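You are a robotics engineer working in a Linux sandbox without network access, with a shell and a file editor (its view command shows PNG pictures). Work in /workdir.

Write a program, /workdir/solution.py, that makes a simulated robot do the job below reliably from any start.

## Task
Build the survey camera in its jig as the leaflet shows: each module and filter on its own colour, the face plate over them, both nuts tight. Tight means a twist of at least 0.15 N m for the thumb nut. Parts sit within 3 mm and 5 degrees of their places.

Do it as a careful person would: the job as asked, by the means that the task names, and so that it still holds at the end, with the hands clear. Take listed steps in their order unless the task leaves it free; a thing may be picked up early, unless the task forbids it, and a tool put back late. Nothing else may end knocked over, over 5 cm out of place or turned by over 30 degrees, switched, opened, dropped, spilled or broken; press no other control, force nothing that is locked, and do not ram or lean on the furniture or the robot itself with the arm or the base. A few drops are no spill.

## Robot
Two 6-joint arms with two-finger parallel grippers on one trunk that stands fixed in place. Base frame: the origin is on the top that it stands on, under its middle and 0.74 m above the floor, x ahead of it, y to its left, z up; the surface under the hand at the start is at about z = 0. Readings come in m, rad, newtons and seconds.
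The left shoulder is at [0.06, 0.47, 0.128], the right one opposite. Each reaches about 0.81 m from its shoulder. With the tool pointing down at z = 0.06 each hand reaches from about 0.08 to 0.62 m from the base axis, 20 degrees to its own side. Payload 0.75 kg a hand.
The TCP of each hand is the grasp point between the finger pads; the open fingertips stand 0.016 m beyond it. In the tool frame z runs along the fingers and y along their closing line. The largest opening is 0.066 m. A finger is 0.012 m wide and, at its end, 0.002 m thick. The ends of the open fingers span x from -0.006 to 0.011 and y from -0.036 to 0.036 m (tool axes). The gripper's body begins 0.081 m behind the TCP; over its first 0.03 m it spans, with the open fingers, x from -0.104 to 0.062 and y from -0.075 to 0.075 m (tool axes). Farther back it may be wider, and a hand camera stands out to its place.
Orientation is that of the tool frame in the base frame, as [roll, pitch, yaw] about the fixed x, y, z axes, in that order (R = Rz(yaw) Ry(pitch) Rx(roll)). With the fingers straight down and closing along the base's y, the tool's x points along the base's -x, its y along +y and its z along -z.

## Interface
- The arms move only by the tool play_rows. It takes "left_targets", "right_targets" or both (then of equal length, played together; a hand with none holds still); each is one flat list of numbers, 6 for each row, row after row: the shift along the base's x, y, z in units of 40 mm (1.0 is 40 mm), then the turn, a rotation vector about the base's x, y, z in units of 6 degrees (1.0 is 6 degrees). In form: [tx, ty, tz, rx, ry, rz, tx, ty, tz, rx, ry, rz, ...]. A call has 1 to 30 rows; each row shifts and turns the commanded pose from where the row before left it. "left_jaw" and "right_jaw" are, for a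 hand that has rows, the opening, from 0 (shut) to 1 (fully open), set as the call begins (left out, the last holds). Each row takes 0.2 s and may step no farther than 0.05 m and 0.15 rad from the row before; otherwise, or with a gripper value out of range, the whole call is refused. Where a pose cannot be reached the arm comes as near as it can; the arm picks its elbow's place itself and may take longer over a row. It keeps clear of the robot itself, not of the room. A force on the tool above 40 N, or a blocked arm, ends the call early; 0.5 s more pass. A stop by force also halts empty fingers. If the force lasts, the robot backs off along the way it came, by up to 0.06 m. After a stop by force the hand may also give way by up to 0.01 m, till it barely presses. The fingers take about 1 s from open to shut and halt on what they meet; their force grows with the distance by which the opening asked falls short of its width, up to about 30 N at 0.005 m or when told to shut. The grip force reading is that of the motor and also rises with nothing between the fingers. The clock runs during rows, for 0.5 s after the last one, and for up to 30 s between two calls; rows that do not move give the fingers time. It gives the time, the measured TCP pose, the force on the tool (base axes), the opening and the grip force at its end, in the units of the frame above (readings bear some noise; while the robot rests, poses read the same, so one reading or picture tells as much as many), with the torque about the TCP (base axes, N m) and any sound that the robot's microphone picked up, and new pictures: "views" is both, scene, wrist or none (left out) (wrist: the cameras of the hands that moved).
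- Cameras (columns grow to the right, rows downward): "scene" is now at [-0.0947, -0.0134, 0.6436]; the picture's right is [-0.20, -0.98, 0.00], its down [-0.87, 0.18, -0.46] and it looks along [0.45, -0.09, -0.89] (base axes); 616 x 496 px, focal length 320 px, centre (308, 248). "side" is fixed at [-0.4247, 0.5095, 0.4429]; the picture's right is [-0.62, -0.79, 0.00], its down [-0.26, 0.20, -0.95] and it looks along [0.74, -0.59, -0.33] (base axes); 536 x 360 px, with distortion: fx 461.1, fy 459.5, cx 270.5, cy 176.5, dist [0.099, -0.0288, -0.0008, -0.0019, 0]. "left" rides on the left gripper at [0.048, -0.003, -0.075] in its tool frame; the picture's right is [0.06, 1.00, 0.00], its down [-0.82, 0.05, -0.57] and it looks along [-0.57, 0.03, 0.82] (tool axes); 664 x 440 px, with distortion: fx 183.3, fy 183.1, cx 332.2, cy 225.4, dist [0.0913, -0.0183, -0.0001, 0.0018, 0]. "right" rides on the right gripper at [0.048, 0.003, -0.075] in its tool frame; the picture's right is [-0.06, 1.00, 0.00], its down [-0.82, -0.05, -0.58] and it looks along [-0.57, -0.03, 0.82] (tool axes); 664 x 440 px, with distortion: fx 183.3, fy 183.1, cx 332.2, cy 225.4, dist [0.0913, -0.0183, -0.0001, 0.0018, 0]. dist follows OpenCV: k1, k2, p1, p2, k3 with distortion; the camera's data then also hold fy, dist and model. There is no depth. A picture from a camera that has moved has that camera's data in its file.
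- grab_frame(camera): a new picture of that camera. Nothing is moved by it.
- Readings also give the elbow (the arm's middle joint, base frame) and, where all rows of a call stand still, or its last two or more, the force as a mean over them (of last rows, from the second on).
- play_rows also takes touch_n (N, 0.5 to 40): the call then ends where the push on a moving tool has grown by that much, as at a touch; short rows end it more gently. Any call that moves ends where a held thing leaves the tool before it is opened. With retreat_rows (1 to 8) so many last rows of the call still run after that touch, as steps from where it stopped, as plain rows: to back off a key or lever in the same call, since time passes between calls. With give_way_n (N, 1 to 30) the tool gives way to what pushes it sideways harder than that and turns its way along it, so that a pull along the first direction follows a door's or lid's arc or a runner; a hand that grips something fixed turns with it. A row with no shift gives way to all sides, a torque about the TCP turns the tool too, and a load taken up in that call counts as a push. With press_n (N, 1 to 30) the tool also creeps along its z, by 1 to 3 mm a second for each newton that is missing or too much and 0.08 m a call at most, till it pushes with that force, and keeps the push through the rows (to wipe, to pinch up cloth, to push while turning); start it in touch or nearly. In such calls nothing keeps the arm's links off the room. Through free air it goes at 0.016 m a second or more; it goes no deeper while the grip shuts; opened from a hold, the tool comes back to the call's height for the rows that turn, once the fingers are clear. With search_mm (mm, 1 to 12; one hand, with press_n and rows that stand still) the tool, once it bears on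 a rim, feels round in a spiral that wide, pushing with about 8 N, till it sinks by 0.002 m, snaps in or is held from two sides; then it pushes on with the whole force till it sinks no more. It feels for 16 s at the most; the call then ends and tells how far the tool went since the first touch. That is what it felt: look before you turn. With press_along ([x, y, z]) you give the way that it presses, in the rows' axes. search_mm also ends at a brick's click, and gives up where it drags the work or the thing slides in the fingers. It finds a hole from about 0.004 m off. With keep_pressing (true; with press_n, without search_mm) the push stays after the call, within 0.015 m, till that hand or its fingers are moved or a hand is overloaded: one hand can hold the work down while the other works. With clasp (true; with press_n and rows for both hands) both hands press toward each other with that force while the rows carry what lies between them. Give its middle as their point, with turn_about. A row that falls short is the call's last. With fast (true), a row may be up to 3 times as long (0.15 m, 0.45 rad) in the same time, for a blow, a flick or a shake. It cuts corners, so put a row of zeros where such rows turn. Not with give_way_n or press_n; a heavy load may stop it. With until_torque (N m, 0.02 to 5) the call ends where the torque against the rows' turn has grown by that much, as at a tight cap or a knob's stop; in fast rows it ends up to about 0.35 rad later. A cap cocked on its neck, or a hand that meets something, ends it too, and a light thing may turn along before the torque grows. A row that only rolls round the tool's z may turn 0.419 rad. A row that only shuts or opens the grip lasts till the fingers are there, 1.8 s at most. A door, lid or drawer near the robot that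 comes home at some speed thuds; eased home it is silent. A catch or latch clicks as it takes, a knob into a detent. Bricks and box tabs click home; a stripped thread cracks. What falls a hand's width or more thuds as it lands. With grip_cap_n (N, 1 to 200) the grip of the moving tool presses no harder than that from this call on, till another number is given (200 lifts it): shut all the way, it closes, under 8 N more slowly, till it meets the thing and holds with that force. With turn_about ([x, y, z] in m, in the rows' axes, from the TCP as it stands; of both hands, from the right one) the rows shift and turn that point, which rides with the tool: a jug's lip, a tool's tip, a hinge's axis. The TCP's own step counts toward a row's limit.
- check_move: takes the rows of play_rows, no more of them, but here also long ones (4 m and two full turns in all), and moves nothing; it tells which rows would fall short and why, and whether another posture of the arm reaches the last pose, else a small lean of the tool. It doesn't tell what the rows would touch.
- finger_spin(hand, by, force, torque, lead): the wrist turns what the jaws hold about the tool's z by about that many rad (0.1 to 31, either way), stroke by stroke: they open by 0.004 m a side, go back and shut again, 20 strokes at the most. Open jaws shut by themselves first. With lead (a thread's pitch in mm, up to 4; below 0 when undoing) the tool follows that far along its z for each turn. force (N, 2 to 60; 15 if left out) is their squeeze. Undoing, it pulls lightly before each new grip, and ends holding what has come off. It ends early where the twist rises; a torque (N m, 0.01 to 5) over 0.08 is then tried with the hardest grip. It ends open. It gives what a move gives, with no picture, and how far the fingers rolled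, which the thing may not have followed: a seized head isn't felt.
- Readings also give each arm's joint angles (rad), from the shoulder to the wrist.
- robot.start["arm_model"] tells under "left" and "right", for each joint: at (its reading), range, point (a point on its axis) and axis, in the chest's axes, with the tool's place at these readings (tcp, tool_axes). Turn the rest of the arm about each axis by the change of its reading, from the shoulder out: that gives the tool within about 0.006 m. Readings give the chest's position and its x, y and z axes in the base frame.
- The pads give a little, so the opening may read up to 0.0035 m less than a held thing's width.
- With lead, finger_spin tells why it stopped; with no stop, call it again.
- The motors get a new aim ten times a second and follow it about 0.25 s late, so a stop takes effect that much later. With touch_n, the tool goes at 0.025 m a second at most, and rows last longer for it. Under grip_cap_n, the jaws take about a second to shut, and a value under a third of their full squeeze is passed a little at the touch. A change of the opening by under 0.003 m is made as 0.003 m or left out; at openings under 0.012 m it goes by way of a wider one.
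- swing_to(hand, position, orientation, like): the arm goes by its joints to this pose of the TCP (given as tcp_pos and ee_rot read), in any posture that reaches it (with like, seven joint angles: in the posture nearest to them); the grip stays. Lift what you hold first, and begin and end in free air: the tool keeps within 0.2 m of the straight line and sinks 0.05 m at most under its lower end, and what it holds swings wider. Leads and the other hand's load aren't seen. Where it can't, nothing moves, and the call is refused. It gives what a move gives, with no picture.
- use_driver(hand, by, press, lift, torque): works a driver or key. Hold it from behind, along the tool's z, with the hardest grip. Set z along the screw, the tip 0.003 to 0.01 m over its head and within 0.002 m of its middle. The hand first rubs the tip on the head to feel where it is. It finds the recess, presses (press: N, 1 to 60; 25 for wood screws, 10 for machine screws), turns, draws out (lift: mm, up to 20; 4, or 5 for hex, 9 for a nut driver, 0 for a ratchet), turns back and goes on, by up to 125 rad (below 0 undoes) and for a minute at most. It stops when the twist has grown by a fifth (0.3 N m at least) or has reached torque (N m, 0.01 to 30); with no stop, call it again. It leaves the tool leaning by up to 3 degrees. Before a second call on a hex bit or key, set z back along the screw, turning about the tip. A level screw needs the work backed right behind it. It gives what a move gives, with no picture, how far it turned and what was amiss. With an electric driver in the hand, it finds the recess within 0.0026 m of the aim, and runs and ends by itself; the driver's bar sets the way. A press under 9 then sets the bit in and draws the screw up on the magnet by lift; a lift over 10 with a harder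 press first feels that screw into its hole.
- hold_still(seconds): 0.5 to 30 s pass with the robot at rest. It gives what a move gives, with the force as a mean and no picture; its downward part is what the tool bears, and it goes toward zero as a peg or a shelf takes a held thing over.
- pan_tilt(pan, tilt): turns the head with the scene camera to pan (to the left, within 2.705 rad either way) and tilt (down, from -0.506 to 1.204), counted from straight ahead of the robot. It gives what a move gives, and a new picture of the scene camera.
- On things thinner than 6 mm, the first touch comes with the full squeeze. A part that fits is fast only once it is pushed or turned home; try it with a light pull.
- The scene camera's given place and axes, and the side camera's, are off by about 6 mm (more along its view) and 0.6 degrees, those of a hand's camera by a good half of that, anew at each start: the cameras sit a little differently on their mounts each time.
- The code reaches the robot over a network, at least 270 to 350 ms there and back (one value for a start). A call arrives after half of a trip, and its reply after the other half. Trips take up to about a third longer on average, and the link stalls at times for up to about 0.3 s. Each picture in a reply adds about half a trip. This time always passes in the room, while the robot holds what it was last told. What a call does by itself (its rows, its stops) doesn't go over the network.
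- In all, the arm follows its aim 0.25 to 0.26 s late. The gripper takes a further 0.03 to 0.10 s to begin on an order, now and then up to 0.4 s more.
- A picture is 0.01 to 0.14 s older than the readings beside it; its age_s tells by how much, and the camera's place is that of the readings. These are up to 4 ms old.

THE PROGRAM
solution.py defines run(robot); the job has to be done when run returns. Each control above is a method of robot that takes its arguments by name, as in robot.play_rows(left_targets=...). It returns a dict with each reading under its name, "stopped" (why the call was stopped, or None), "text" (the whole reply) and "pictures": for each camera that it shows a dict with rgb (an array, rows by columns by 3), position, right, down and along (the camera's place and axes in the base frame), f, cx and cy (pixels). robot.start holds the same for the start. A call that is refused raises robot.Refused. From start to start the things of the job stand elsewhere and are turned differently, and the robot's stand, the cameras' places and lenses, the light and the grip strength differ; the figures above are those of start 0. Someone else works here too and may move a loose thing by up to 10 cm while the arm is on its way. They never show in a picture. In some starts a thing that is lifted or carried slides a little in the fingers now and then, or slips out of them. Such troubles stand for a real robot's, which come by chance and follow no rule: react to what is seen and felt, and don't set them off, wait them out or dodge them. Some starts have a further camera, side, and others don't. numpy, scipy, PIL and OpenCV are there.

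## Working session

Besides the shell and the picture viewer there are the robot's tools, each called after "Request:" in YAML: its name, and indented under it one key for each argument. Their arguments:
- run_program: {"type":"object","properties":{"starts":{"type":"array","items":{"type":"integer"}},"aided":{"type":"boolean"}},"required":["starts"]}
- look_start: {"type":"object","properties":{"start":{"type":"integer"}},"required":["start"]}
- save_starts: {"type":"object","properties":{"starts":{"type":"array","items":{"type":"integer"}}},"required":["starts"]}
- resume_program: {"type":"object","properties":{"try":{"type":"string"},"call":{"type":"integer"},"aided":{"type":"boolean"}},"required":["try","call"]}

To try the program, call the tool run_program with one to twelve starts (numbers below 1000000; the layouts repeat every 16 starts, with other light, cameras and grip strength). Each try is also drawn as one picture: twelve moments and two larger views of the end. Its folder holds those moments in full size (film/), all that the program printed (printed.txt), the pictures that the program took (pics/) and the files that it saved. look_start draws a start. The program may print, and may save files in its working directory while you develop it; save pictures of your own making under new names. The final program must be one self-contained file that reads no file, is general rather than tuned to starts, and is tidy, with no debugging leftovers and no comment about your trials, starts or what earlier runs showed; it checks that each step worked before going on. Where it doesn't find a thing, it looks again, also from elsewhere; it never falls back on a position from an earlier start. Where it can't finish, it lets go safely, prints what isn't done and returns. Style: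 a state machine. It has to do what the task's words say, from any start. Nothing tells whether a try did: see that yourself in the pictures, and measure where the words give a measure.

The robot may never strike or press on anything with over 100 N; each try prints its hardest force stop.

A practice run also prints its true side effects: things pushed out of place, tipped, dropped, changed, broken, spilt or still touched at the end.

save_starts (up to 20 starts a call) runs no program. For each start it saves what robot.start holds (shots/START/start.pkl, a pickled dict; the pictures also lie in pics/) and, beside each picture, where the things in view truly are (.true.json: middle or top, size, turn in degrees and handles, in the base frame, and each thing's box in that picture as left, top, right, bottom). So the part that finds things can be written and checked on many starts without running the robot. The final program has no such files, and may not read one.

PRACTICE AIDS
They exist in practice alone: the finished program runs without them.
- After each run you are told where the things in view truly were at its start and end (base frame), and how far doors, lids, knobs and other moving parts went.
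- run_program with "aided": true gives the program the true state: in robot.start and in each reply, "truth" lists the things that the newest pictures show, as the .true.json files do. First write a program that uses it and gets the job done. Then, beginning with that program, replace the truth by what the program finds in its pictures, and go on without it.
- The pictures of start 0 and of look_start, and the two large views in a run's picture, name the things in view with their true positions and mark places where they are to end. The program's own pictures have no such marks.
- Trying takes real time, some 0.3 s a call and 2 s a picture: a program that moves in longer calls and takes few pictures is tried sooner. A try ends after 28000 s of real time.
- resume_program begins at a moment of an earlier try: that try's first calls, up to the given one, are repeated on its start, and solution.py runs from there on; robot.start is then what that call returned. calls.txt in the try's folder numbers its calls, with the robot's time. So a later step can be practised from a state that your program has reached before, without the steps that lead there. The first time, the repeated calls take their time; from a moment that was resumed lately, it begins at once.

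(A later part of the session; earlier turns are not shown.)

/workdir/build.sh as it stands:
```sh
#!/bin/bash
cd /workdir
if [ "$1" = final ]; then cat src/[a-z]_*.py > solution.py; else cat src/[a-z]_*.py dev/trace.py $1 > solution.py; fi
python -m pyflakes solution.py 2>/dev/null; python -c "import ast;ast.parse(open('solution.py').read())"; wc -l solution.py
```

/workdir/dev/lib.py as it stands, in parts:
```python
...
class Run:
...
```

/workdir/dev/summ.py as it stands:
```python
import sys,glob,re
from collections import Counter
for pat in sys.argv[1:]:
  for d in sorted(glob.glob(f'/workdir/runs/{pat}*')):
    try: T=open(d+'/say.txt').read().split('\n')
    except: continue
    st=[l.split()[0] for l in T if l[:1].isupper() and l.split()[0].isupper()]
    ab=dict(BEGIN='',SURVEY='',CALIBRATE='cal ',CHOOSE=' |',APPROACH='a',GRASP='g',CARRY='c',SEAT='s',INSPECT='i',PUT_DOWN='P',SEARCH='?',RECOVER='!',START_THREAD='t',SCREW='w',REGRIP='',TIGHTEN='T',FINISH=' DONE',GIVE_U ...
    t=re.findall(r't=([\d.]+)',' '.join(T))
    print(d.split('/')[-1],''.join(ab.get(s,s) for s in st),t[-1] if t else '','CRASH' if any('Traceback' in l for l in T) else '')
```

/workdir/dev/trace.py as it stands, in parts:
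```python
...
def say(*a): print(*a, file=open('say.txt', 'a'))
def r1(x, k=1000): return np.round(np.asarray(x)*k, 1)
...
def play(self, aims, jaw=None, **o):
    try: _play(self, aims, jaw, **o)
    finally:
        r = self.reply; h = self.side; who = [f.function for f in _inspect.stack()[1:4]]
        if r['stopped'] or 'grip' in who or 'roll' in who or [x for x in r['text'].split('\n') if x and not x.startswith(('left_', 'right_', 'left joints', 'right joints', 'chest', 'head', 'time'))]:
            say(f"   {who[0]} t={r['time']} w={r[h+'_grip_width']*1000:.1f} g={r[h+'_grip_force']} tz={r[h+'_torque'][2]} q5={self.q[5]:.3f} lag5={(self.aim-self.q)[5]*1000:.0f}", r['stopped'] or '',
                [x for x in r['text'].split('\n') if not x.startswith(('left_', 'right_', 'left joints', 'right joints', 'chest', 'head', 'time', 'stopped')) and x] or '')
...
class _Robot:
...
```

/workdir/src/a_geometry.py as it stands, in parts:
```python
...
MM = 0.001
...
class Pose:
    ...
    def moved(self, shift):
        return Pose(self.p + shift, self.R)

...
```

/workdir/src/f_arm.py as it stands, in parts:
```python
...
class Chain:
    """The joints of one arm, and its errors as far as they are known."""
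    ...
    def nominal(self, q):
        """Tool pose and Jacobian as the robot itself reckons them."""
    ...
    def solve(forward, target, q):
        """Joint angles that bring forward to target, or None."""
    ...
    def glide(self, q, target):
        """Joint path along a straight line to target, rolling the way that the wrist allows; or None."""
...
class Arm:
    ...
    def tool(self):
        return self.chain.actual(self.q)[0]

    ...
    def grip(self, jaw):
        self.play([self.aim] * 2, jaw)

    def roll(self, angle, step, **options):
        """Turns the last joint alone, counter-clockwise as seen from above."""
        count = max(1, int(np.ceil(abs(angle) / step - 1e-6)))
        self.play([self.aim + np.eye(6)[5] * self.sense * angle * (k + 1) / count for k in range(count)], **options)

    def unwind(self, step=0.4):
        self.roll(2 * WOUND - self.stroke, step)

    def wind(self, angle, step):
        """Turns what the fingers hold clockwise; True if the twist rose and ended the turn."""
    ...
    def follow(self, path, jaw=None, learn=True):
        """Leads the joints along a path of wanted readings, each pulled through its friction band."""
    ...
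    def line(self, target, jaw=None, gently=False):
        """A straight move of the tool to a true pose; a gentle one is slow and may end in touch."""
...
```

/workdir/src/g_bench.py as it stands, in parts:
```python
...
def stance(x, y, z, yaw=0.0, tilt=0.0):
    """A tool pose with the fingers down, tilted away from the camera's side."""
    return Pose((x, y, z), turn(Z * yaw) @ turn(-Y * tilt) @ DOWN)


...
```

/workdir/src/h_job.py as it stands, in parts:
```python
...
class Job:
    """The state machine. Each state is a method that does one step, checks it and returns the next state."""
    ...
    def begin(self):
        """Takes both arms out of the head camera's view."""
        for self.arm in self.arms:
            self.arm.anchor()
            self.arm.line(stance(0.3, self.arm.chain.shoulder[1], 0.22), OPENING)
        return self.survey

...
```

```bash
cd /workdir; python dev/summ.py 028; python dev/nuts.py 028; for s in 56 58; do echo == $s; awk '/^APPROACH gold/{f=1} f' runs/028_start$s/say.txt | cut -c1-200 | head -62; done
```

```text
028_start55 cal  |agcsi |agcsi |agcsi |agcsi |agcsi |agcsi |agcsi |agcsi |agcsi |agctwwwwwwwTT |agctwwwwwwwTT | DONE 990.1 
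028_start56 cal  |agcsi |agcsi |agcsi |agcssi |agcsi |agcsi |agcsi |agcsi |agcsi |agctw?a?a?aga?a?a?a?a?a?a?a? GAVE UP 852.2 
028_start57 cal  |agcsi |agcsi |agcsi |agcsi |agcsi |agcsi |agcsi |agcsi |agcsi |agctwwwwwwwT |agctwwwwwwwT | DONE 922.4 
028_start58 cal  |agcsi |agcsi |agcsi |agcsi |agcsi |agcsi |agcsi |agcsi |agcsi |agct? GAVE UP 690.9 
028_start59 cal  |agcsi |agcsi |agcsi |agcsi |agcsi |agcsi |agcsi |agcsi |agcsi |agctwwwwwwwT |agctwwwwwwwTT | DONE 909.3 
028_start60 cal  |agcssi |agcsi |agcssi |agcsi |agagcsi |agcsi |agcsi |agcsi |agcsi |agctwwwwwwwTT |agctwwwwwwwT | DONE 1041.0 
028_start61 cal  |agcsi |agcsi |agcsi |agcsi |agcsi |agcsi |agcsi |agcsi |agcsi |agctwwwwwwwTT |agctwwwwwwwTT | DONE 966.9 
028_start62 cal  |agcsi |agcsi |agcsi |agcsi |agcsi |agcsi |agcsi |agcsi |agcsi |agctwwwwwwwT |agcPagctwwwwwwwT | DONE 980.9 
028_start55 past [-110, 37, 42] turned 38.8 pulls [0.27, 0.31] | past [-112, 22, 24] turned 38.4 pulls [0.24, 0.28]
028_start56 past [111, 111, 111, 111, 111, 111, 111, 111, 111, 111, 111, 111] turned 0.0 pulls []
028_start57 past [-112, 56] turned 38.7 pulls [0.3] | past [-106, 29] turned 38.4 pulls [0.29]
028_start58 past [] turned 0.0 pulls []
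028_start59 past [-105, 25] turned 38.3 pulls [0.32] | past [-110, 21, 34] turned 38.6 pulls [0.19, 0.29]
028_start60 past [-116, 71, 74] turned 39.2 pulls [0.29, 0.28] | past [-109, 25] turned 38.4 pulls [0.29]
028_start61 past [-113, 66, 74] turned 39.5 pulls [0.24, 0.3] | past [-113, 25, 27] turned 38.8 pulls [0.24, 0.29]
028_start62 past [-115, 67] turned 39.3 pulls [0.3] | past [-107, 29] turned 38.5 pulls [0.3]
== 56
APPROACH gold thumb nut right c246 t=561.8 cpu=58 
   look#78 c249 t=573.8 w=40.5 tool [295.6 155.1 104.9] truth [([285, 142, 11], -81.0, 0), ([208, 226, 11], -16.0, 0)]
     slide nut:gol 0.83 [-2. -2.  0.  0.]
     fit sight_loose nut:gol 0.82 37 d [-1.   1.   0.1  1.2  1.7  0. ] at [291.  153.8   0.1] lean 0.1
GRASP gold thumb nut left c249 t=573.8 cpu=58 
   look#79 c252 t=579.6 w=40.5 tool [291.  152.3  61.1] truth [([285, 142, 11], -81.0, 0), ([208, 226, 11], -16.0, 0)]
     slide nut:gol 0.94 [0. 0. 0. 0.]
     fit sight_loose nut:gol 0.85 35 d [-0.4 -0.   0.1 -6.7  3.3  0.1] at [290.6 153.7   0.2] lean 0.4
   grip t=587.4 w=22.4 g=32.8 tz=-0.05 q5=-0.598 lag5=2  
CARRY gold thumb nut left c257 t=590.1 cpu=59 
   look#80 c258 t=591.1 w=22.4 tool [289.9 154.3 107.1] truth [([284, 143, 98], -81.0, 0), ([208, 226, 11], -16.0, 0)]
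     fit sight_held nut:gol 0.75 30 d [-0.1 -1.  -0.8  0.9  0.3  0. ] at [289.9 153.7  86.3] lean 0.3
START_THREAD gold thumb nut left c259 t=594.6 cpu=59 
   roll t=597.3 w=22.3 g=33.3 tz=-0.06 q5=2.839 lag5=11  
   look#81 c262 t=600.3 w=22.3 tool [292.5 -39.4  89.7] truth [([287, -50, 80], 107.0, 1), ([208, 226, 11], -16.0, 0)]
     fit sight_held nut:gol 0.92 33 d [-0.3  0.9 -1.1 -0.7  0.  -0. ] at [292.3 -37.9  67.9] lean 0.6
     fit sight_work plate:bla 0.79 162 d [-0.2 -0.1  0.5 -1.9  2.   2.2] at [292.7  30.5  46. ] lean 0.3
   look#82 c266 t=607.8 w=22.3 tool [293.4 -38.   79.3] truth [([287, -48, 69], 107.0, 0), ([208, 226, 11], -16.0, 0)]
     fit sight_held nut:gol 0.57 20 d [-0.1  0.2 -0.3 -1.2 -0.4  0. ] at [293.  -36.2  57.2] lean 0.3
     slide nut:gol 0.96 [ 0.1 -1.   1.   0. ]
     fit sight_held nut:gol 0.68 26 d [  1.   -2.8   2.4 -68.9 -30.8   1.7] at [294.  -39.2  59.9] lean 4.5
     fit sight_held nut:gol 0.66 25 d [  0.9  -1.8   1.4 -69.  -31.    1.7] at [294.  -39.2  59.9] lean 4.6
     fit sight_work plate:bla 0.77 160 d [ 0.1 -0.1  0.4 -1.5 -1.9 -1.5] at [292.8  30.4  46.5] lean 0.2
     offset [-0.8  1.8  4.2] lean 4.0 held [ 1.4 -0.5 19.4]
   look#83 c270 t=615.5 w=22.3 tool [293.3 -37.8  75.6] truth [([287, -47, 66], 109.0, 0), ([208, 226, 11], -16.0, 0)]
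     fit sight_held nut:gol 0.76 28 d [-0.4  1.  -1.   0.4  0.3 -0. ] at [293.  -36.8  55.1] lean 0.4
     fit sight_work plate:bla 0.75 147 d [-0.3  0.9  0.4 -4.6 -0.  -5.9] at [292.5  31.3  46.8] lean 0.1
     offset [-0.7  0.2 -1.2] lean 0.4 held [ 0.4 -0.3 20.5]
   look#84 c272 t=619.2 w=22.3 tool [293.2 -37.7  74.5] truth [([287, -47, 65], 109.0, 1), ([208, 226, 11], -16.0, 0)]
     fit sight_held nut:gol 0.85 28 d [-0.4  0.7 -0.5 -1.7 -0.7  0. ] at [292.6 -36.2  53.5] lean 1.1
     fit sight_work plate:bla 0.77 158 d [ 0.2  0.  -0.6  5.8 -1.3  0.2] at [292.7  31.4  46.2] lean 0.3
     offset [-0.1 -0.5 -1.8] lean 0.6 held [-0.3 -0.  21.1]
   roll t=624.0 w=22.3 g=32.9 tz=0.02 q5=1.235 lag5=-5  
REGRIP gold thumb nut left c273 t=624.0 cpu=62 
   grip t=625.5 w=41.1 g=0.0 tz=0.02 q5=1.235 lag5=-5  
   roll t=627.5 w=41.1 g=0.1 tz=-0.03 q5=2.847 lag5=3  
   look#85 c276 t=628.6 w=41.1 tool [293.1 -39.   81.2] truth [([287, -47, 65], 17.0, 0), ([208, 226, 11], -16.0, 0)]
     fit sight_work plate:bla 0.80 224 d [ 0.4 -0.6  0.4 -6.5  2.8  2.2] at [293.1  30.8  46.6] lean 0.1
     fit sight_nut nut:gol 0.87 34 d [ 0.1 -0.3 -0.7  0.6  0.1  0. ] at [293.2 -37.4  54.2] lean 0.8
   grip t=636.7 w=22.4 g=33.1 tz=-0.02 q5=2.846 lag5=2  
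SCREW gold thumb nut left c280 t=636.7 cpu=62 
   roll t=641.0 w=22.4 g=33.3 tz=0.01 q5=-2.834 lag5=-16  
REGRIP gold thumb nut left c281 t=641.0 cpu=62 
   grip t=642.5 w=41.5 g=0.0 tz=0.0 q5=-2.845 lag5=-5  
   roll t=646.4 w=41.5 g=0.1 tz=-0.03 q5=2.840 lag5=10  
   look#86 c284 t=647.4 w=41.5 tool [293.7 -37.5  82.1] truth [([291, -103, 12], -2.0, 90), ([208, 226, 11], -16.0, 0)]
     fit sight_work plate:bla 0.84 236 d [-0.5  0.7 -0.1  4.5 -1.8 -4. ] at [292.6  31.5  46.5] lean 0.1
     fit sight_nut nut:gol 0.00 0 d [0. 0. 0. 0. 0. 0.] at [292.3 -36.5  53.8] lean 0.6
   look#87 c288 t=663.3 w=41.5 tool [294.2 -37.5 109.9] truth [([291, -103, 12], -2.0, 90), ([208, 226, 11], -16.0, 0)]
     fit sight_work plate:bla 0.83 117 d [-0.   1.3 -2.  -3.6  2.2  2.5] at [292.6  32.8  44.5] lean 0.1
     fit sight_nut nut:gol 0.00 0 d [ 0.  0.  0. -0.  0. -0.] at [292.5 -35.1  52.1] lean 0.8
   look#88 c291 t=675.1 w=41.5 tool [294.3 -33.7 110.5] truth [([291, -103, 12], -2.0, 90), ([208, 226, 11], -16.0, 0)]
     fit sight_work plate:bla 0.90 230 d [ 0.3 -1.1  2.1  2.5 -0.6 -0.8] at [292.9  31.7  46.6] lean 0.1
     fit sight_nut nut:gol 0.08 3 d [ 1.7 -0.2  0.5  0.1  0.1 -0. ] at [294.5 -36.5  54.4] lean 0.6
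   look#89 c294 t=686.0 w=41.5 tool [297.4 -34.6 100.1] truth [([291, -103, 12], -2.0, 90), ([208, 226, 11], -16.0, 0)]
     fit sight_work plate:bla 0.73 244 d [ 0.2  0.  -0.3 -3.7  0.6  3.2] at [293.1  31.7  46.2] lean 0.2
     fit sight_nut nut:gol 0.00 0 d [0. 0. 0. 0. 0. 0.] at [293.2 -36.2  53.9] lean 0.8
   look#90 c296 t=691.5 w=41.5 tool [295.2 -35.5 110.3] truth [([291, -103, 12], -2.0, 90), ([208, 226, 11], -16.0, 0)]
     fit sight_work plate:bla 0.79 190 d [-0.  -0.6  0.7  4.8 -3.8 -6.4] at [293.1  31.1  46.9] lean 0.2
     fit sight_nut nut:gol 0.00 0 d [0. 0. 0. 0. 0. 0.] at [292.7 -36.9  54.2] lean 0.6
SEARCH gold thumb nut left c296 t=691.5 cpu=66 
APPROACH gold thumb nut left c299 t=702.1 cpu=66 
== 58
APPROACH gold thumb nut right c233 t=527.2 cpu=49 
   look#74 c236 t=538.4 w=40.6 tool [236.3 261.5 108.1] truth [([26, 314, 11], 121.0, 0), ([236, 265, 11], -95.0, 0)]
     slide nut:gol 0.98 [0. 0. 0. 0.]
     fit sight_loose nut:gol 1.00 47 d [ 0.3  0.7 -0.5  1.3  0.7 -0. ] at [234.5 262.2   0.1] lean 0.1
GRASP gold thumb nut left c236 t=538.4 cpu=49 
   look#75 c239 t=544.0 w=40.6 tool [233.7 262.2  59.5] truth [([26, 314, 11], 121.0, 0), ([236, 265, 11], -95.0, 0)]
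     slide nut:gol 0.99 [0. 0. 0. 0.]
     fit sight_loose nut:gol 1.00 41 d [-0.1  0.4  0.3  9.9  2.4  0.3] at [234.4 262.6   0.4] lean 0.6
   grip t=553.5 w=22.7 g=33.3 tz=0.06 q5=-0.130 lag5=1  
CARRY gold thumb nut left c245 t=556.2 cpu=50 
   look#76 c246 t=557.2 w=22.7 tool [234.2 261.1 108.5] truth [([26, 314, 11], 121.0, 0), ([236, 264, 100], -95.0, 0)]
     fit sight_held nut:gol 1.00 39 d [-0.1  0.2  1.  -0.5  0.4 -0. ] at [233.8 261.7  90.4] lean 0.3
START_THREAD gold thumb nut left c247 t=561.0 cpu=50 
   roll t=563.6 w=22.7 g=33.0 tz=-0.02 q5=2.837 lag5=13  
   look#77 c250 t=566.5 w=22.4 tool [283.2  -1.3  83.5] truth [([26, 314, 11], 121.0, 0), ([287, 2, 76], 61.0, 0)]
     fit sight_held nut:gol 0.79 31 d [ 0.1 -0.3  0.2  0.5 -0.6 -0. ] at [283.4  -2.3  65.6] lean 0.5
     fit sight_work plate:bla 0.87 181 d [-0.4 -0.  -0.  -2.  -0.2 -1.3] at [284.8  67.1  45.6] lean 0.3
   look#78 c254 t=573.8 w=22.4 tool [284.6   0.8  74.2] truth [([26, 314, 11], 121.0, 0), ([288, 3, 65], 58.0, 5)]
     fit sight_held nut:gol 0.82 28 d [-0.3  1.6 -4.3 -4.5  0.  -0. ] at [284.5   1.2  52.1] lean 0.4
     slide nut:gol 0.95 [-0.1  1.  -4.   0. ]
     fit sight_held nut:gol 0.85 33 d [ -0.3  -0.6  -2.7 -70.4   9.9  -1.1] at [284.5  -0.9  53.7] lean 4.2
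     fit sight_held nut:gol 0.85 33 d [ -0.2  -1.5   1.3 -70.4   9.9  -1.1] at [284.5  -0.9  53.7] lean 4.2
     fit sight_work plate:bla 0.83 173 d [ 0.   0.4 -0.5 -0.3  1.3 -3.3] at [284.8  67.6  45.1] lean 0.3
     offset [ 0.2  0.6 -0.4] lean 4.0 held [ 1.7  0.2 20.5]
   look#79 c256 t=577.8 w=22.4 tool [283.8   0.6  76.4] truth [([26, 314, 11], 121.0, 0), ([287, 3, 67], 55.0, 1)]
     fit sight_held nut:gol 0.94 32 d [-0.2  0.1 -0.7 -0.5 -0.2  0. ] at [283.7   0.4  55.1] lean 0.3
     fit sight_work plate:bla 0.87 182 d [-0.3  0.1  0.8  0.4  0.2 -5.8] at [284.5  67.7  45.9] lean 0.3
     offset [ 0.8 -0.4  0.2] lean 0.2 held [ 1.6  0.4 21.2]
   roll t=582.7 w=22.4 g=32.8 tz=0.07 q5=1.253 lag5=-1  
REGRIP gold thumb nut left c257 t=582.7 cpu=52 
   grip t=584.3 w=41.3 g=0.1 tz=0.05 q5=1.250 lag5=2  
   roll t=585.9 w=41.3 g=0.0 tz=-0.06 q5=2.826 lag5=24  
   look#80 c260 t=587.0 w=41.3 tool [284.5   0.3  75.5] truth [([26, 314, 11], 121.0, 0), ([283, 3, 65], 56.0, 28)]
     fit sight_work plate:bla 0.85 238 d [ 0.1  0.2 -0.5 -0.8 -0.  -0.2] at [284.7  67.9  45.3] lean 0.3
     fit sight_nut nut:gol 0.10 4 d [ 1.3  2.2 -1.6 -0.6 -0.1  0. ] at [285.8   2.1  51.6] lean 0.2
   look#81 c264 t=602.9 w=41.3 tool [284.3  -0.8 110.6] truth [([26, 314, 11], 121.0, 0), ([270, 3, 61], 94.0, 90)]
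     fit sight_work plate:bla 0.85 218 d [-0.5 -0.2  0.1 -3.  -1.2 -1. ] at [284.1  67.8  45.5] lean 0.1
     fit sight_nut nut:gol 0.31 13 d [-0.  -0.5  0.3  0.3  0.2 -0. ] at [283.8  -0.8  53.9] lean 0.3
   look#82 c267 t=614.6 w=41.3 tool [284.5  -0.1 108.5] truth [([26, 314, 11], 121.0, 0), ([270, 3, 61], 94.0, 90)]
     fit sight_work plate:bla 0.93 225 d [ 0.5  0.1  0.3  0.8 -1.2  0.1] at [284.6  67.9  45.8] lean 0.1
     fit sight_nut nut:gol 0.05 2 d [ 2.8  2.   0.5 -0.1  0.1 -0. ] at [287.1   1.9  54.3] lean 0.3
   look#83 c270 t=625.4 w=41.3 tool [285.5   0.4 109.8] truth [([26, 314, 11], 121.0, 0), ([270, 3, 61], 94.0, 90)]
     fit sight_work plate:bla 0.87 272 d [-0.5 -0.2 -0.3 -1.4  3.8 -0.1] at [284.1  67.7  45.5] lean 0.2
     fit sight_nut nut:gol 0.28 11 d [-0.1  1.4 -0.2 -0.3  0.   0. ] at [283.7   1.1  53.5] lean 0.4
SEARCH gold thumb nut left c270 t=625.4 cpu=55 
   look#84 c277 t=646.1 w=65.9 tool [260.7  52.6 167.4] truth [([26, 314, 11], 121.0, 0), ([270, 3, 61], 94.0, 90)]
   look#85 c279 t=651.7 w=65.9 tool [361.7 248.4 170.6] truth [([26, 314, 11], 121.0, 0), ([270, 3, 61], 94.0, 90)]
   look#86 c281 t=657.4 w=65.9 tool [122.3 198.6 172.8] truth [([26, 314, 11], 121.0, 0), ([270, 3, 61], 94.0, 90)]
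   look#87 c283 t=663.9 w=65.9 tool [359.4 497.7 166.7] truth [([26, 314, 11], 121.0, 0), ([270, 3, 61], 94.0, 90)]
   look#88 c286 t=673.0 w=65.9 tool [262.  -48.5 168.5] truth [([26, 314, 11], 121.0, 0), ([270, 3, 61], 94.0, 90)]
   look#89 c288 t=678.6 w=65.9 tool [ 359.5 -248.9  171.2] truth [([26, 314, 11], 121.0, 0), ([270, 3, 61], 94.0, 90)]
   look#90 c290 t=684.3 w=65.9 tool [ 118.8 -200.   172.7] truth [([26, 314, 11], 121.0, 0), ([270, 3, 61], 94.0, 90)]
   look#91 c292 t=690.9 w=65.9 tool [ 358.7 -500.5  170.3] truth [([26, 314, 11], 121.0, 0), ([270, 3, 61], 94.0, 90)]
GIVE_UP gold thumb nut right c292 t=690.9 cpu=65 the gold thumb nut was not found
```

```bash
cd /workdir && cat > dev/n1.py <<'EOF'
from lib import *
for name in sys.argv[1:]:
    r=Run(name); print('==',name)
    start=[e for e in r.L if e['tag']=='start'][0]['start']
    ch={s:Chain(start,s) for s in ('left','right')}
    n=0
    for e in r.L:
        if e['tag']=='state' and e['name']=='start_thread': n=0; print(' fs',(e['snap']['arms'][e['snap']['arm']]['fs'].T*1000).round(1).tolist())
        if e['tag']=='look' and e['state'] in('start_thread','regrip'):
            n+=1
            if n>7: continue
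            c=ch[e['side']]; T=[t for t in e['truth'] if t['name']=='thumb nut']; t=min(T,key=lambda t:np.linalg.norm(np.array(t['centre'])-e['tool'][0])) if T else None
            print(e['state'][:6],e['side'][0],e['call'],'tool',(e['tool'][0]*1000).round(1),'aim-read',((c.nominal(e['aim'])[0].p-c.nominal(e['q'])[0].p)*1000).round(1),'lag',((e['aim']-e['q'])*1000).round(0),t and ((np.array(t['centre'])*1000).round().tolist(),t['yaw'],t.get('tilt')))
EOF
cd dev && python n1.py 028_start56 028_start58 028_start57 028_start60 2>&1 | cut -c1-220
```

```text
== 028_start56
 fs [[0.6, -22.1, -13.1, -2.0, 2.2, -2.1], [2.4, 17.0, 4.9, 0.4, 3.5, 1.9]]
start_ l 262 tool [292.5 -39.4  89.7] aim-read [ 1.7 -1.2 16.4] lag [ -3. -25.  -6.   3.   1.  -5.] ([287.0, -50.0, 80.0], 107.0, 1)
start_ l 266 tool [293.4 -38.   79.3] aim-read [ 1.8 -2.6 17.9] lag [ -2. -22. -17.   2.   6.  -1.] ([287.0, -48.0, 69.0], 107.0, 0)
start_ l 270 tool [293.3 -37.8  75.6] aim-read [ 1.6 -1.8 18.7] lag [ -3. -18. -29.   4.  17.  -2.] ([287.0, -47.0, 66.0], 109.0, 0)
start_ l 272 tool [293.2 -37.7  74.5] aim-read [ 1.2 -2.  15.9] lag [ -2. -12. -29.   5.  18.  -2.] ([287.0, -47.0, 65.0], 109.0, 1)
regrip l 276 tool [293.1 -39.   81.2] aim-read [ 1.3 -0.8  9.1] lag [ -2. -15.  -1.   0.  -2.   2.] ([287.0, -47.0, 65.0], 17.0, 0)
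regrip l 284 tool [293.7 -37.5  82.1] aim-read [ 0.6 -1.6 14.5] lag [ -0. -27.   3.   1.  -7.   2.] ([291.0, -103.0, 12.0], -2.0, 90)
regrip l 288 tool [294.2 -37.5 109.9] aim-read [-1.1 -0.  19.8] lag [  1. -41.  12.   2.  -7.   1.] ([291.0, -103.0, 12.0], -2.0, 90)
== 028_start58
 fs [[5.9, -22.0, 2.4, 0.5, -3.2, 5.6], [2.1, 16.3, 6.0, 0.9, 2.4, 1.8]]
start_ l 250 tool [283.2  -1.3  83.5] aim-read [-0.2 -1.  13.9] lag [  1. -32.  10.  -1. -10.   5.] ([287.0, 2.0, 76.0], 61.0, 0)
start_ l 254 tool [284.6   0.8  74.2] aim-read [-0.  -1.7 17.6] lag [  1. -34.   0.   0.  -0.   4.] ([288.0, 3.0, 65.0], 58.0, 5)
start_ l 256 tool [283.8   0.6  76.4] aim-read [ 0.6 -2.1 11.1] lag [  1. -24.   6.  -2. -12.  -1.] ([287.0, 3.0, 67.0], 55.0, 1)
regrip l 260 tool [284.5   0.3  75.5] aim-read [-0.1 -1.8 12. ] lag [  2. -25.   3.  -2.  -6.  16.] ([283.0, 3.0, 65.0], 56.0, 28)
regrip l 264 tool [284.3  -0.8 110.6] aim-read [-0.1 -0.9 13. ] lag [  1. -27.   4.  -1.  -7.   2.] ([270.0, 3.0, 61.0], 94.0, 90)
regrip l 267 tool [284.5  -0.1 108.5] aim-read [-0.9 -1.4 13.5] lag [  2. -26.   1.   1.  -3.  11.] ([270.0, 3.0, 61.0], 94.0, 90)
regrip l 270 tool [285.5   0.4 109.8] aim-read [-1.4 -1.7 12.6] lag [  4. -25.   2.  -1.  -5.   4.] ([270.0, 3.0, 61.0], 94.0, 90)
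== 028_start57
 fs [[-8.1, -14.9, -14.4, 1.4, 0.8, -12.4], [2.2, 17.8, 6.3, 0.4, 2.9, 1.2]]
start_ l 251 tool [292.8 -46.4  80.2] aim-read [ 4.3 -2.5 21.7] lag [ -5. -25. -26.  -0.   8.  -7.] ([289.0, -46.0, 71.0], 36.0, 1)
start_ l 255 tool [291.2 -48.9  80.1] aim-read [ 4.  -2.1 19.5] lag [ -5. -25. -18.   0.   4.  -4.] ([287.0, -48.0, 71.0], 36.0, 0)
start_ l 257 tool [291.8 -49.6  77.3] aim-read [ 4.  -1.6 14.7] lag [ -5. -24.  -3.   1.  -7.  -3.] ([288.0, -49.0, 68.0], 36.0, 0)
regrip l 261 tool [292.  -49.8  76.3] aim-read [ 3.8 -1.4 15.7] lag [ -5. -23.  -9.  -0.  -1.  -3.] ([288.0, -48.0, 65.0], -54.0, 0)
regrip l 266 tool [292.2 -49.2  79.6] aim-read [ 3.6 -2.  12.3] lag [ -4. -17.  -9.  -0.  -4.  -6.] ([288.0, -48.0, 64.0], -20.0, 0)
regrip l 273 tool [291.1 -48.8  78.8] aim-read [ 4.2 -1.7 15. ] lag [ -5. -24.  -4.  -2.  -7.  -6.] ([288.0, -48.0, 63.0], 15.0, 0)
regrip l 281 tool [292.3 -49.   78. ] aim-read [ 3.8 -1.9 12.5] lag [ -5. -15. -13.   1.  -0.  -3.] ([288.0, -48.0, 62.0], 52.0, 0)
 fs [[-3.3, -16.1, -31.1, -5.4, 20.1, -20.1], [1.9, 18.3, 4.2, 0.4, 1.3, 0.9]]
start_ l 336 tool [293.1  86.2  89.7] aim-read [ 3.  -1.  13.7] lag [ -4. -16. -22.  -2.  23. -22.] ([289.0, 86.0, 81.0], -176.0, 0)
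start_ l 339 tool [291.9  87.   77.4] aim-read [ 3.7 -1.8 14.6] lag [ -4. -19. -21.  -3.  19. -18.] ([288.0, 87.0, 69.0], -176.0, 0)
start_ l 341 tool [291.9  87.8  73.5] aim-read [ 3.4 -2.6 11. ] lag [ -3. -12. -20.  -1.  14. -19.] ([288.0, 88.0, 65.0], -176.0, 0)
regrip l 345 tool [292.3  87.3  73.1] aim-read [ 3.  -2.1 11.4] lag [ -2. -12. -21.  -4.  19. -16.] ([287.0, 88.0, 65.0], 92.0, 0)
regrip l 351 tool [292.   87.5  76.2] aim-read [ 3.3 -1.7 13.5] lag [ -3. -17. -21.  -5.  20. -11.] ([287.0, 89.0, 64.0], 125.0, 0)
regrip l 358 tool [293.3  87.1  76.7] aim-read [ 2.7 -1.4 12.2] lag [ -1. -16. -18.  -6.  18. -12.] ([288.0, 88.0, 63.0], 157.0, 0)
regrip l 364 tool [292.1  86.4  75.1] aim-read [ 4.1 -1.1 12.6] lag [ -4. -16. -20.  -5.  19. -15.] ([287.0, 88.0, 62.0], -171.0, 0)
== 028_start60
 fs [[-0.4, -11.9, -13.6, -0.9, 1.3, -1.5], [2.5, 16.2, 7.1, 1.2, 2.7, 3.5]]
start_ l 288 tool [285.8 -47.6  76.6] aim-read [ 0.8 -3.2 20.4] lag [ -0. -23. -24.   3.  12.  -5.] ([288.0, -47.0, 70.0], 148.0, 1)
start_ l 292 tool [284.1 -49.3  83.3] aim-read [ 1.5 -2.6 15.6] lag [ -1. -15. -25.   1.  11.  -3.] ([287.0, -49.0, 76.0], 147.0, 1)
start_ l 296 tool [285.3 -48.7  74.2] aim-read [ 0.  -2.5 19.7] lag [  1. -33.  -4.   2.  -0.  -5.] ([288.0, -48.0, 67.0], 147.0, 1)
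start_ l 298 tool [285.  -48.6  72.5] aim-read [ 0.4 -2.2 15.5] lag [  1. -26.  -3.   1.  -2.  -3.] ([287.0, -48.0, 66.0], 147.0, 0)
regrip l 302 tool [285.3 -48.3  70.4] aim-read [ 0.  -2.5 17.7] lag [  1. -25. -12.   2.   7.   4.] ([287.0, -48.0, 65.0], 55.0, 0)
regrip l 310 tool [285.  -48.1  75. ] aim-read [ 0.7 -2.6 14.7] lag [  0. -16. -20.   1.  10.   5.] ([288.0, -48.0, 64.0], 90.0, 0)
regrip l 315 tool [284.4 -47.7  76.2] aim-read [ 1.3 -3.  13.4] lag [ -1. -16. -15.   3.   2.   1.] ([288.0, -48.0, 63.0], 124.0, 0)
 fs [[-2.2, -11.6, -15.0, 0.1, 5.4, -6.9], [2.4, 14.3, 7.9, 1.4, 2.1, 3.6]]
start_ l 396 tool [286.2  86.4  86.7] aim-read [ 3.3 -1.9 11. ] lag [ -4. -19.  -8.  -0.  -1.  -7.] ([288.0, 88.0, 79.0], 145.0, 1)
start_ l 400 tool [289.   87.   77.2] aim-read [ 1.7 -1.8 10.3] lag [ -3. -19.  -6.   3.   1.  -8.] ([290.0, 88.0, 69.0], 145.0, 0)
start_ l 402 tool [288.   87.5  77. ] aim-read [ 2.5 -1.9 10.1] lag [ -3. -18.  -7.   1.   0.  -3.] ([289.0, 89.0, 69.0], 145.0, 0)
start_ l 404 tool [287.4  87.2  72.6] aim-read [ 3.  -1.8  6.7] lag [ -3. -11.  -6.  -1.  -3.  -5.] ([289.0, 88.0, 65.0], 145.0, 0)
regrip l 408 tool [287.6  87.6  72.5] aim-read [ 2.8 -2.2  6.8] lag [ -4. -10.  -8.   3.  -2.  -4.] ([289.0, 88.0, 65.0], 54.0, 0)
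regrip l 416 tool [287.7  87.4  75.8] aim-read [ 2.7 -2.8  9.3] lag [ -3. -15.  -9.   3.  -1.   1.] ([288.0, 89.0, 64.0], 88.0, 0)
regrip l 421 tool [287.7  87.4  76. ] aim-read [ 2.7 -2.8  9.1] lag [ -2. -15.  -9.   1.  -2.  -1.] ([288.0, 89.0, 63.0], 121.0, 0)
```

```bash
cd /workdir && cat > dev/x_jump.py <<'EOF'

def run(robot):
    j = JOB[0] = Job(_Robot(robot)); j.begin(); a = j.arm = j.arms[0]
    rec = []
    def note(tag):
        n = a.chain.nominal
        say(tag.ljust(14), 't', a.reply['time'], 'read', r1(a.reply['left_tcp_pos']), 'aim-read', r1(n(a.aim)[0].p - n(a.q)[0].p), 'lag', r1(a.aim - a.q).round(0), 'q5', round(a.q[5], 2), 'F', a.reply['left_wrist_force'])
    a.follow(a.chain.glide(a.q, stance(0.29, -0.045, 0.13, -1.0))); note('arrive')
    for k in range(3): a.play([a.aim]); note('still')
    for rep in range(2):
        a.unwind(); note('unwind')
        a.play([a.aim]); note('still')
        a.line(a.tool.moved(-Z*10*MM)); note('down10')
        a.line(a.tool.moved(-Z*5*MM), gently=True); note('down5g')
        for k in range(3): a.play([a.aim]); note('still')
        a.wind(1.6, 0.1); note('wind1.6')
        a.grip(0.041); note('grip')
        a.unwind(); note('unwind')
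        a.play([a.aim]); note('still')
        a.grip(0.02); note('grip')
        for k in range(5): a.wind(1.1, 0.35); note('wind1.1')
        for k in range(5): a.roll(1.1, 0.4); note('roll1.1')
        for k in range(5): a.roll(-1.1, 0.1); note('roll slow')
        a.line(a.tool.moved(Z*15*MM)); note('up15')
    a.unwind(); note('unwind')
    for d in [-1]*14 + [1]*14:
        pose = a.chain.nominal(a.aim)[0].moved(Z*d*MM)
        a.play([Chain.solve(a.chain.nominal, pose, a.aim)]); note(f'z{d}')
    say(a.reply['text'])
EOF
./build.sh dev/x_jump.py
```

```text
1763 solution.py
```

Request:
run_program:
  starts: [56]
  aided: true

```text
start 56: the program ran to its end; ended at 162 s after 93 calls; force stops 0; side effects: none; picture: runs/029_start56/film.png
truly, at the start (base frame, m): blue camera module middle [0.296, 0.213, 0.02], turned -125.0 degrees; blue lens filter middle [0.357, -0.131, 0.009], turned 92.0 degrees; green camera module middle [0.309, 0.298, 0.02], turned -106.0 degrees; green lens filter middle [0.397, 0.025, 0.009], turned 44.0 degrees; red camera module middle [0.185, 0.047, 0.02], turned 90.0 degrees; red lens filter middle [0.47, -0.024, 0.009], turned 0.0 degrees; purple camera module middle [0.083, 0.255, 0.02], turned 140.0 degrees; purple lens filter middle [0.149, -0.222, 0.009], turned 126.0 degrees; face plate middle [0.346, -0.387, 0.013], turned -24.0 degrees; thumb nut middle [0.285, 0.142, 0.011], turned -81.0 degrees; thumb nut middle [0.208, 0.226, 0.011], turned -16.0 degrees; tablet computer middle [0.663, -0.5, 0.004], turned -86.0 degrees; camera housing middle [0.288, 0.02, 0.032], turned -90.0 degrees
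truly, at the end (base frame, m): blue camera module middle [0.296, 0.213, 0.02], turned -125.0 degrees; blue lens filter middle [0.357, -0.131, 0.009], turned 92.0 degrees; green camera module middle [0.309, 0.298, 0.02], turned -106.0 degrees; green lens filter middle [0.397, 0.025, 0.009], turned 44.0 degrees; red camera module middle [0.185, 0.047, 0.02], turned 90.0 degrees; red lens filter middle [0.47, -0.024, 0.009], turned 0.0 degrees; purple camera module middle [0.083, 0.255, 0.02], turned 140.0 degrees; purple lens filter middle [0.149, -0.222, 0.009], turned 126.0 degrees; face plate middle [0.346, -0.387, 0.013], turned -24.0 degrees; thumb nut middle [0.285, 0.142, 0.011], turned -81.0 degrees; thumb nut middle [0.208, 0.226, 0.011], turned -16.0 degrees; camera housing middle [0.288, 0.02, 0.032], turned -90.0 degrees; leaflet middle [0.613, -0.061, 0.133], turned -95.0 degrees; tablet computer middle [0.663, -0.5, 0.004], turned -86.0 degrees
```

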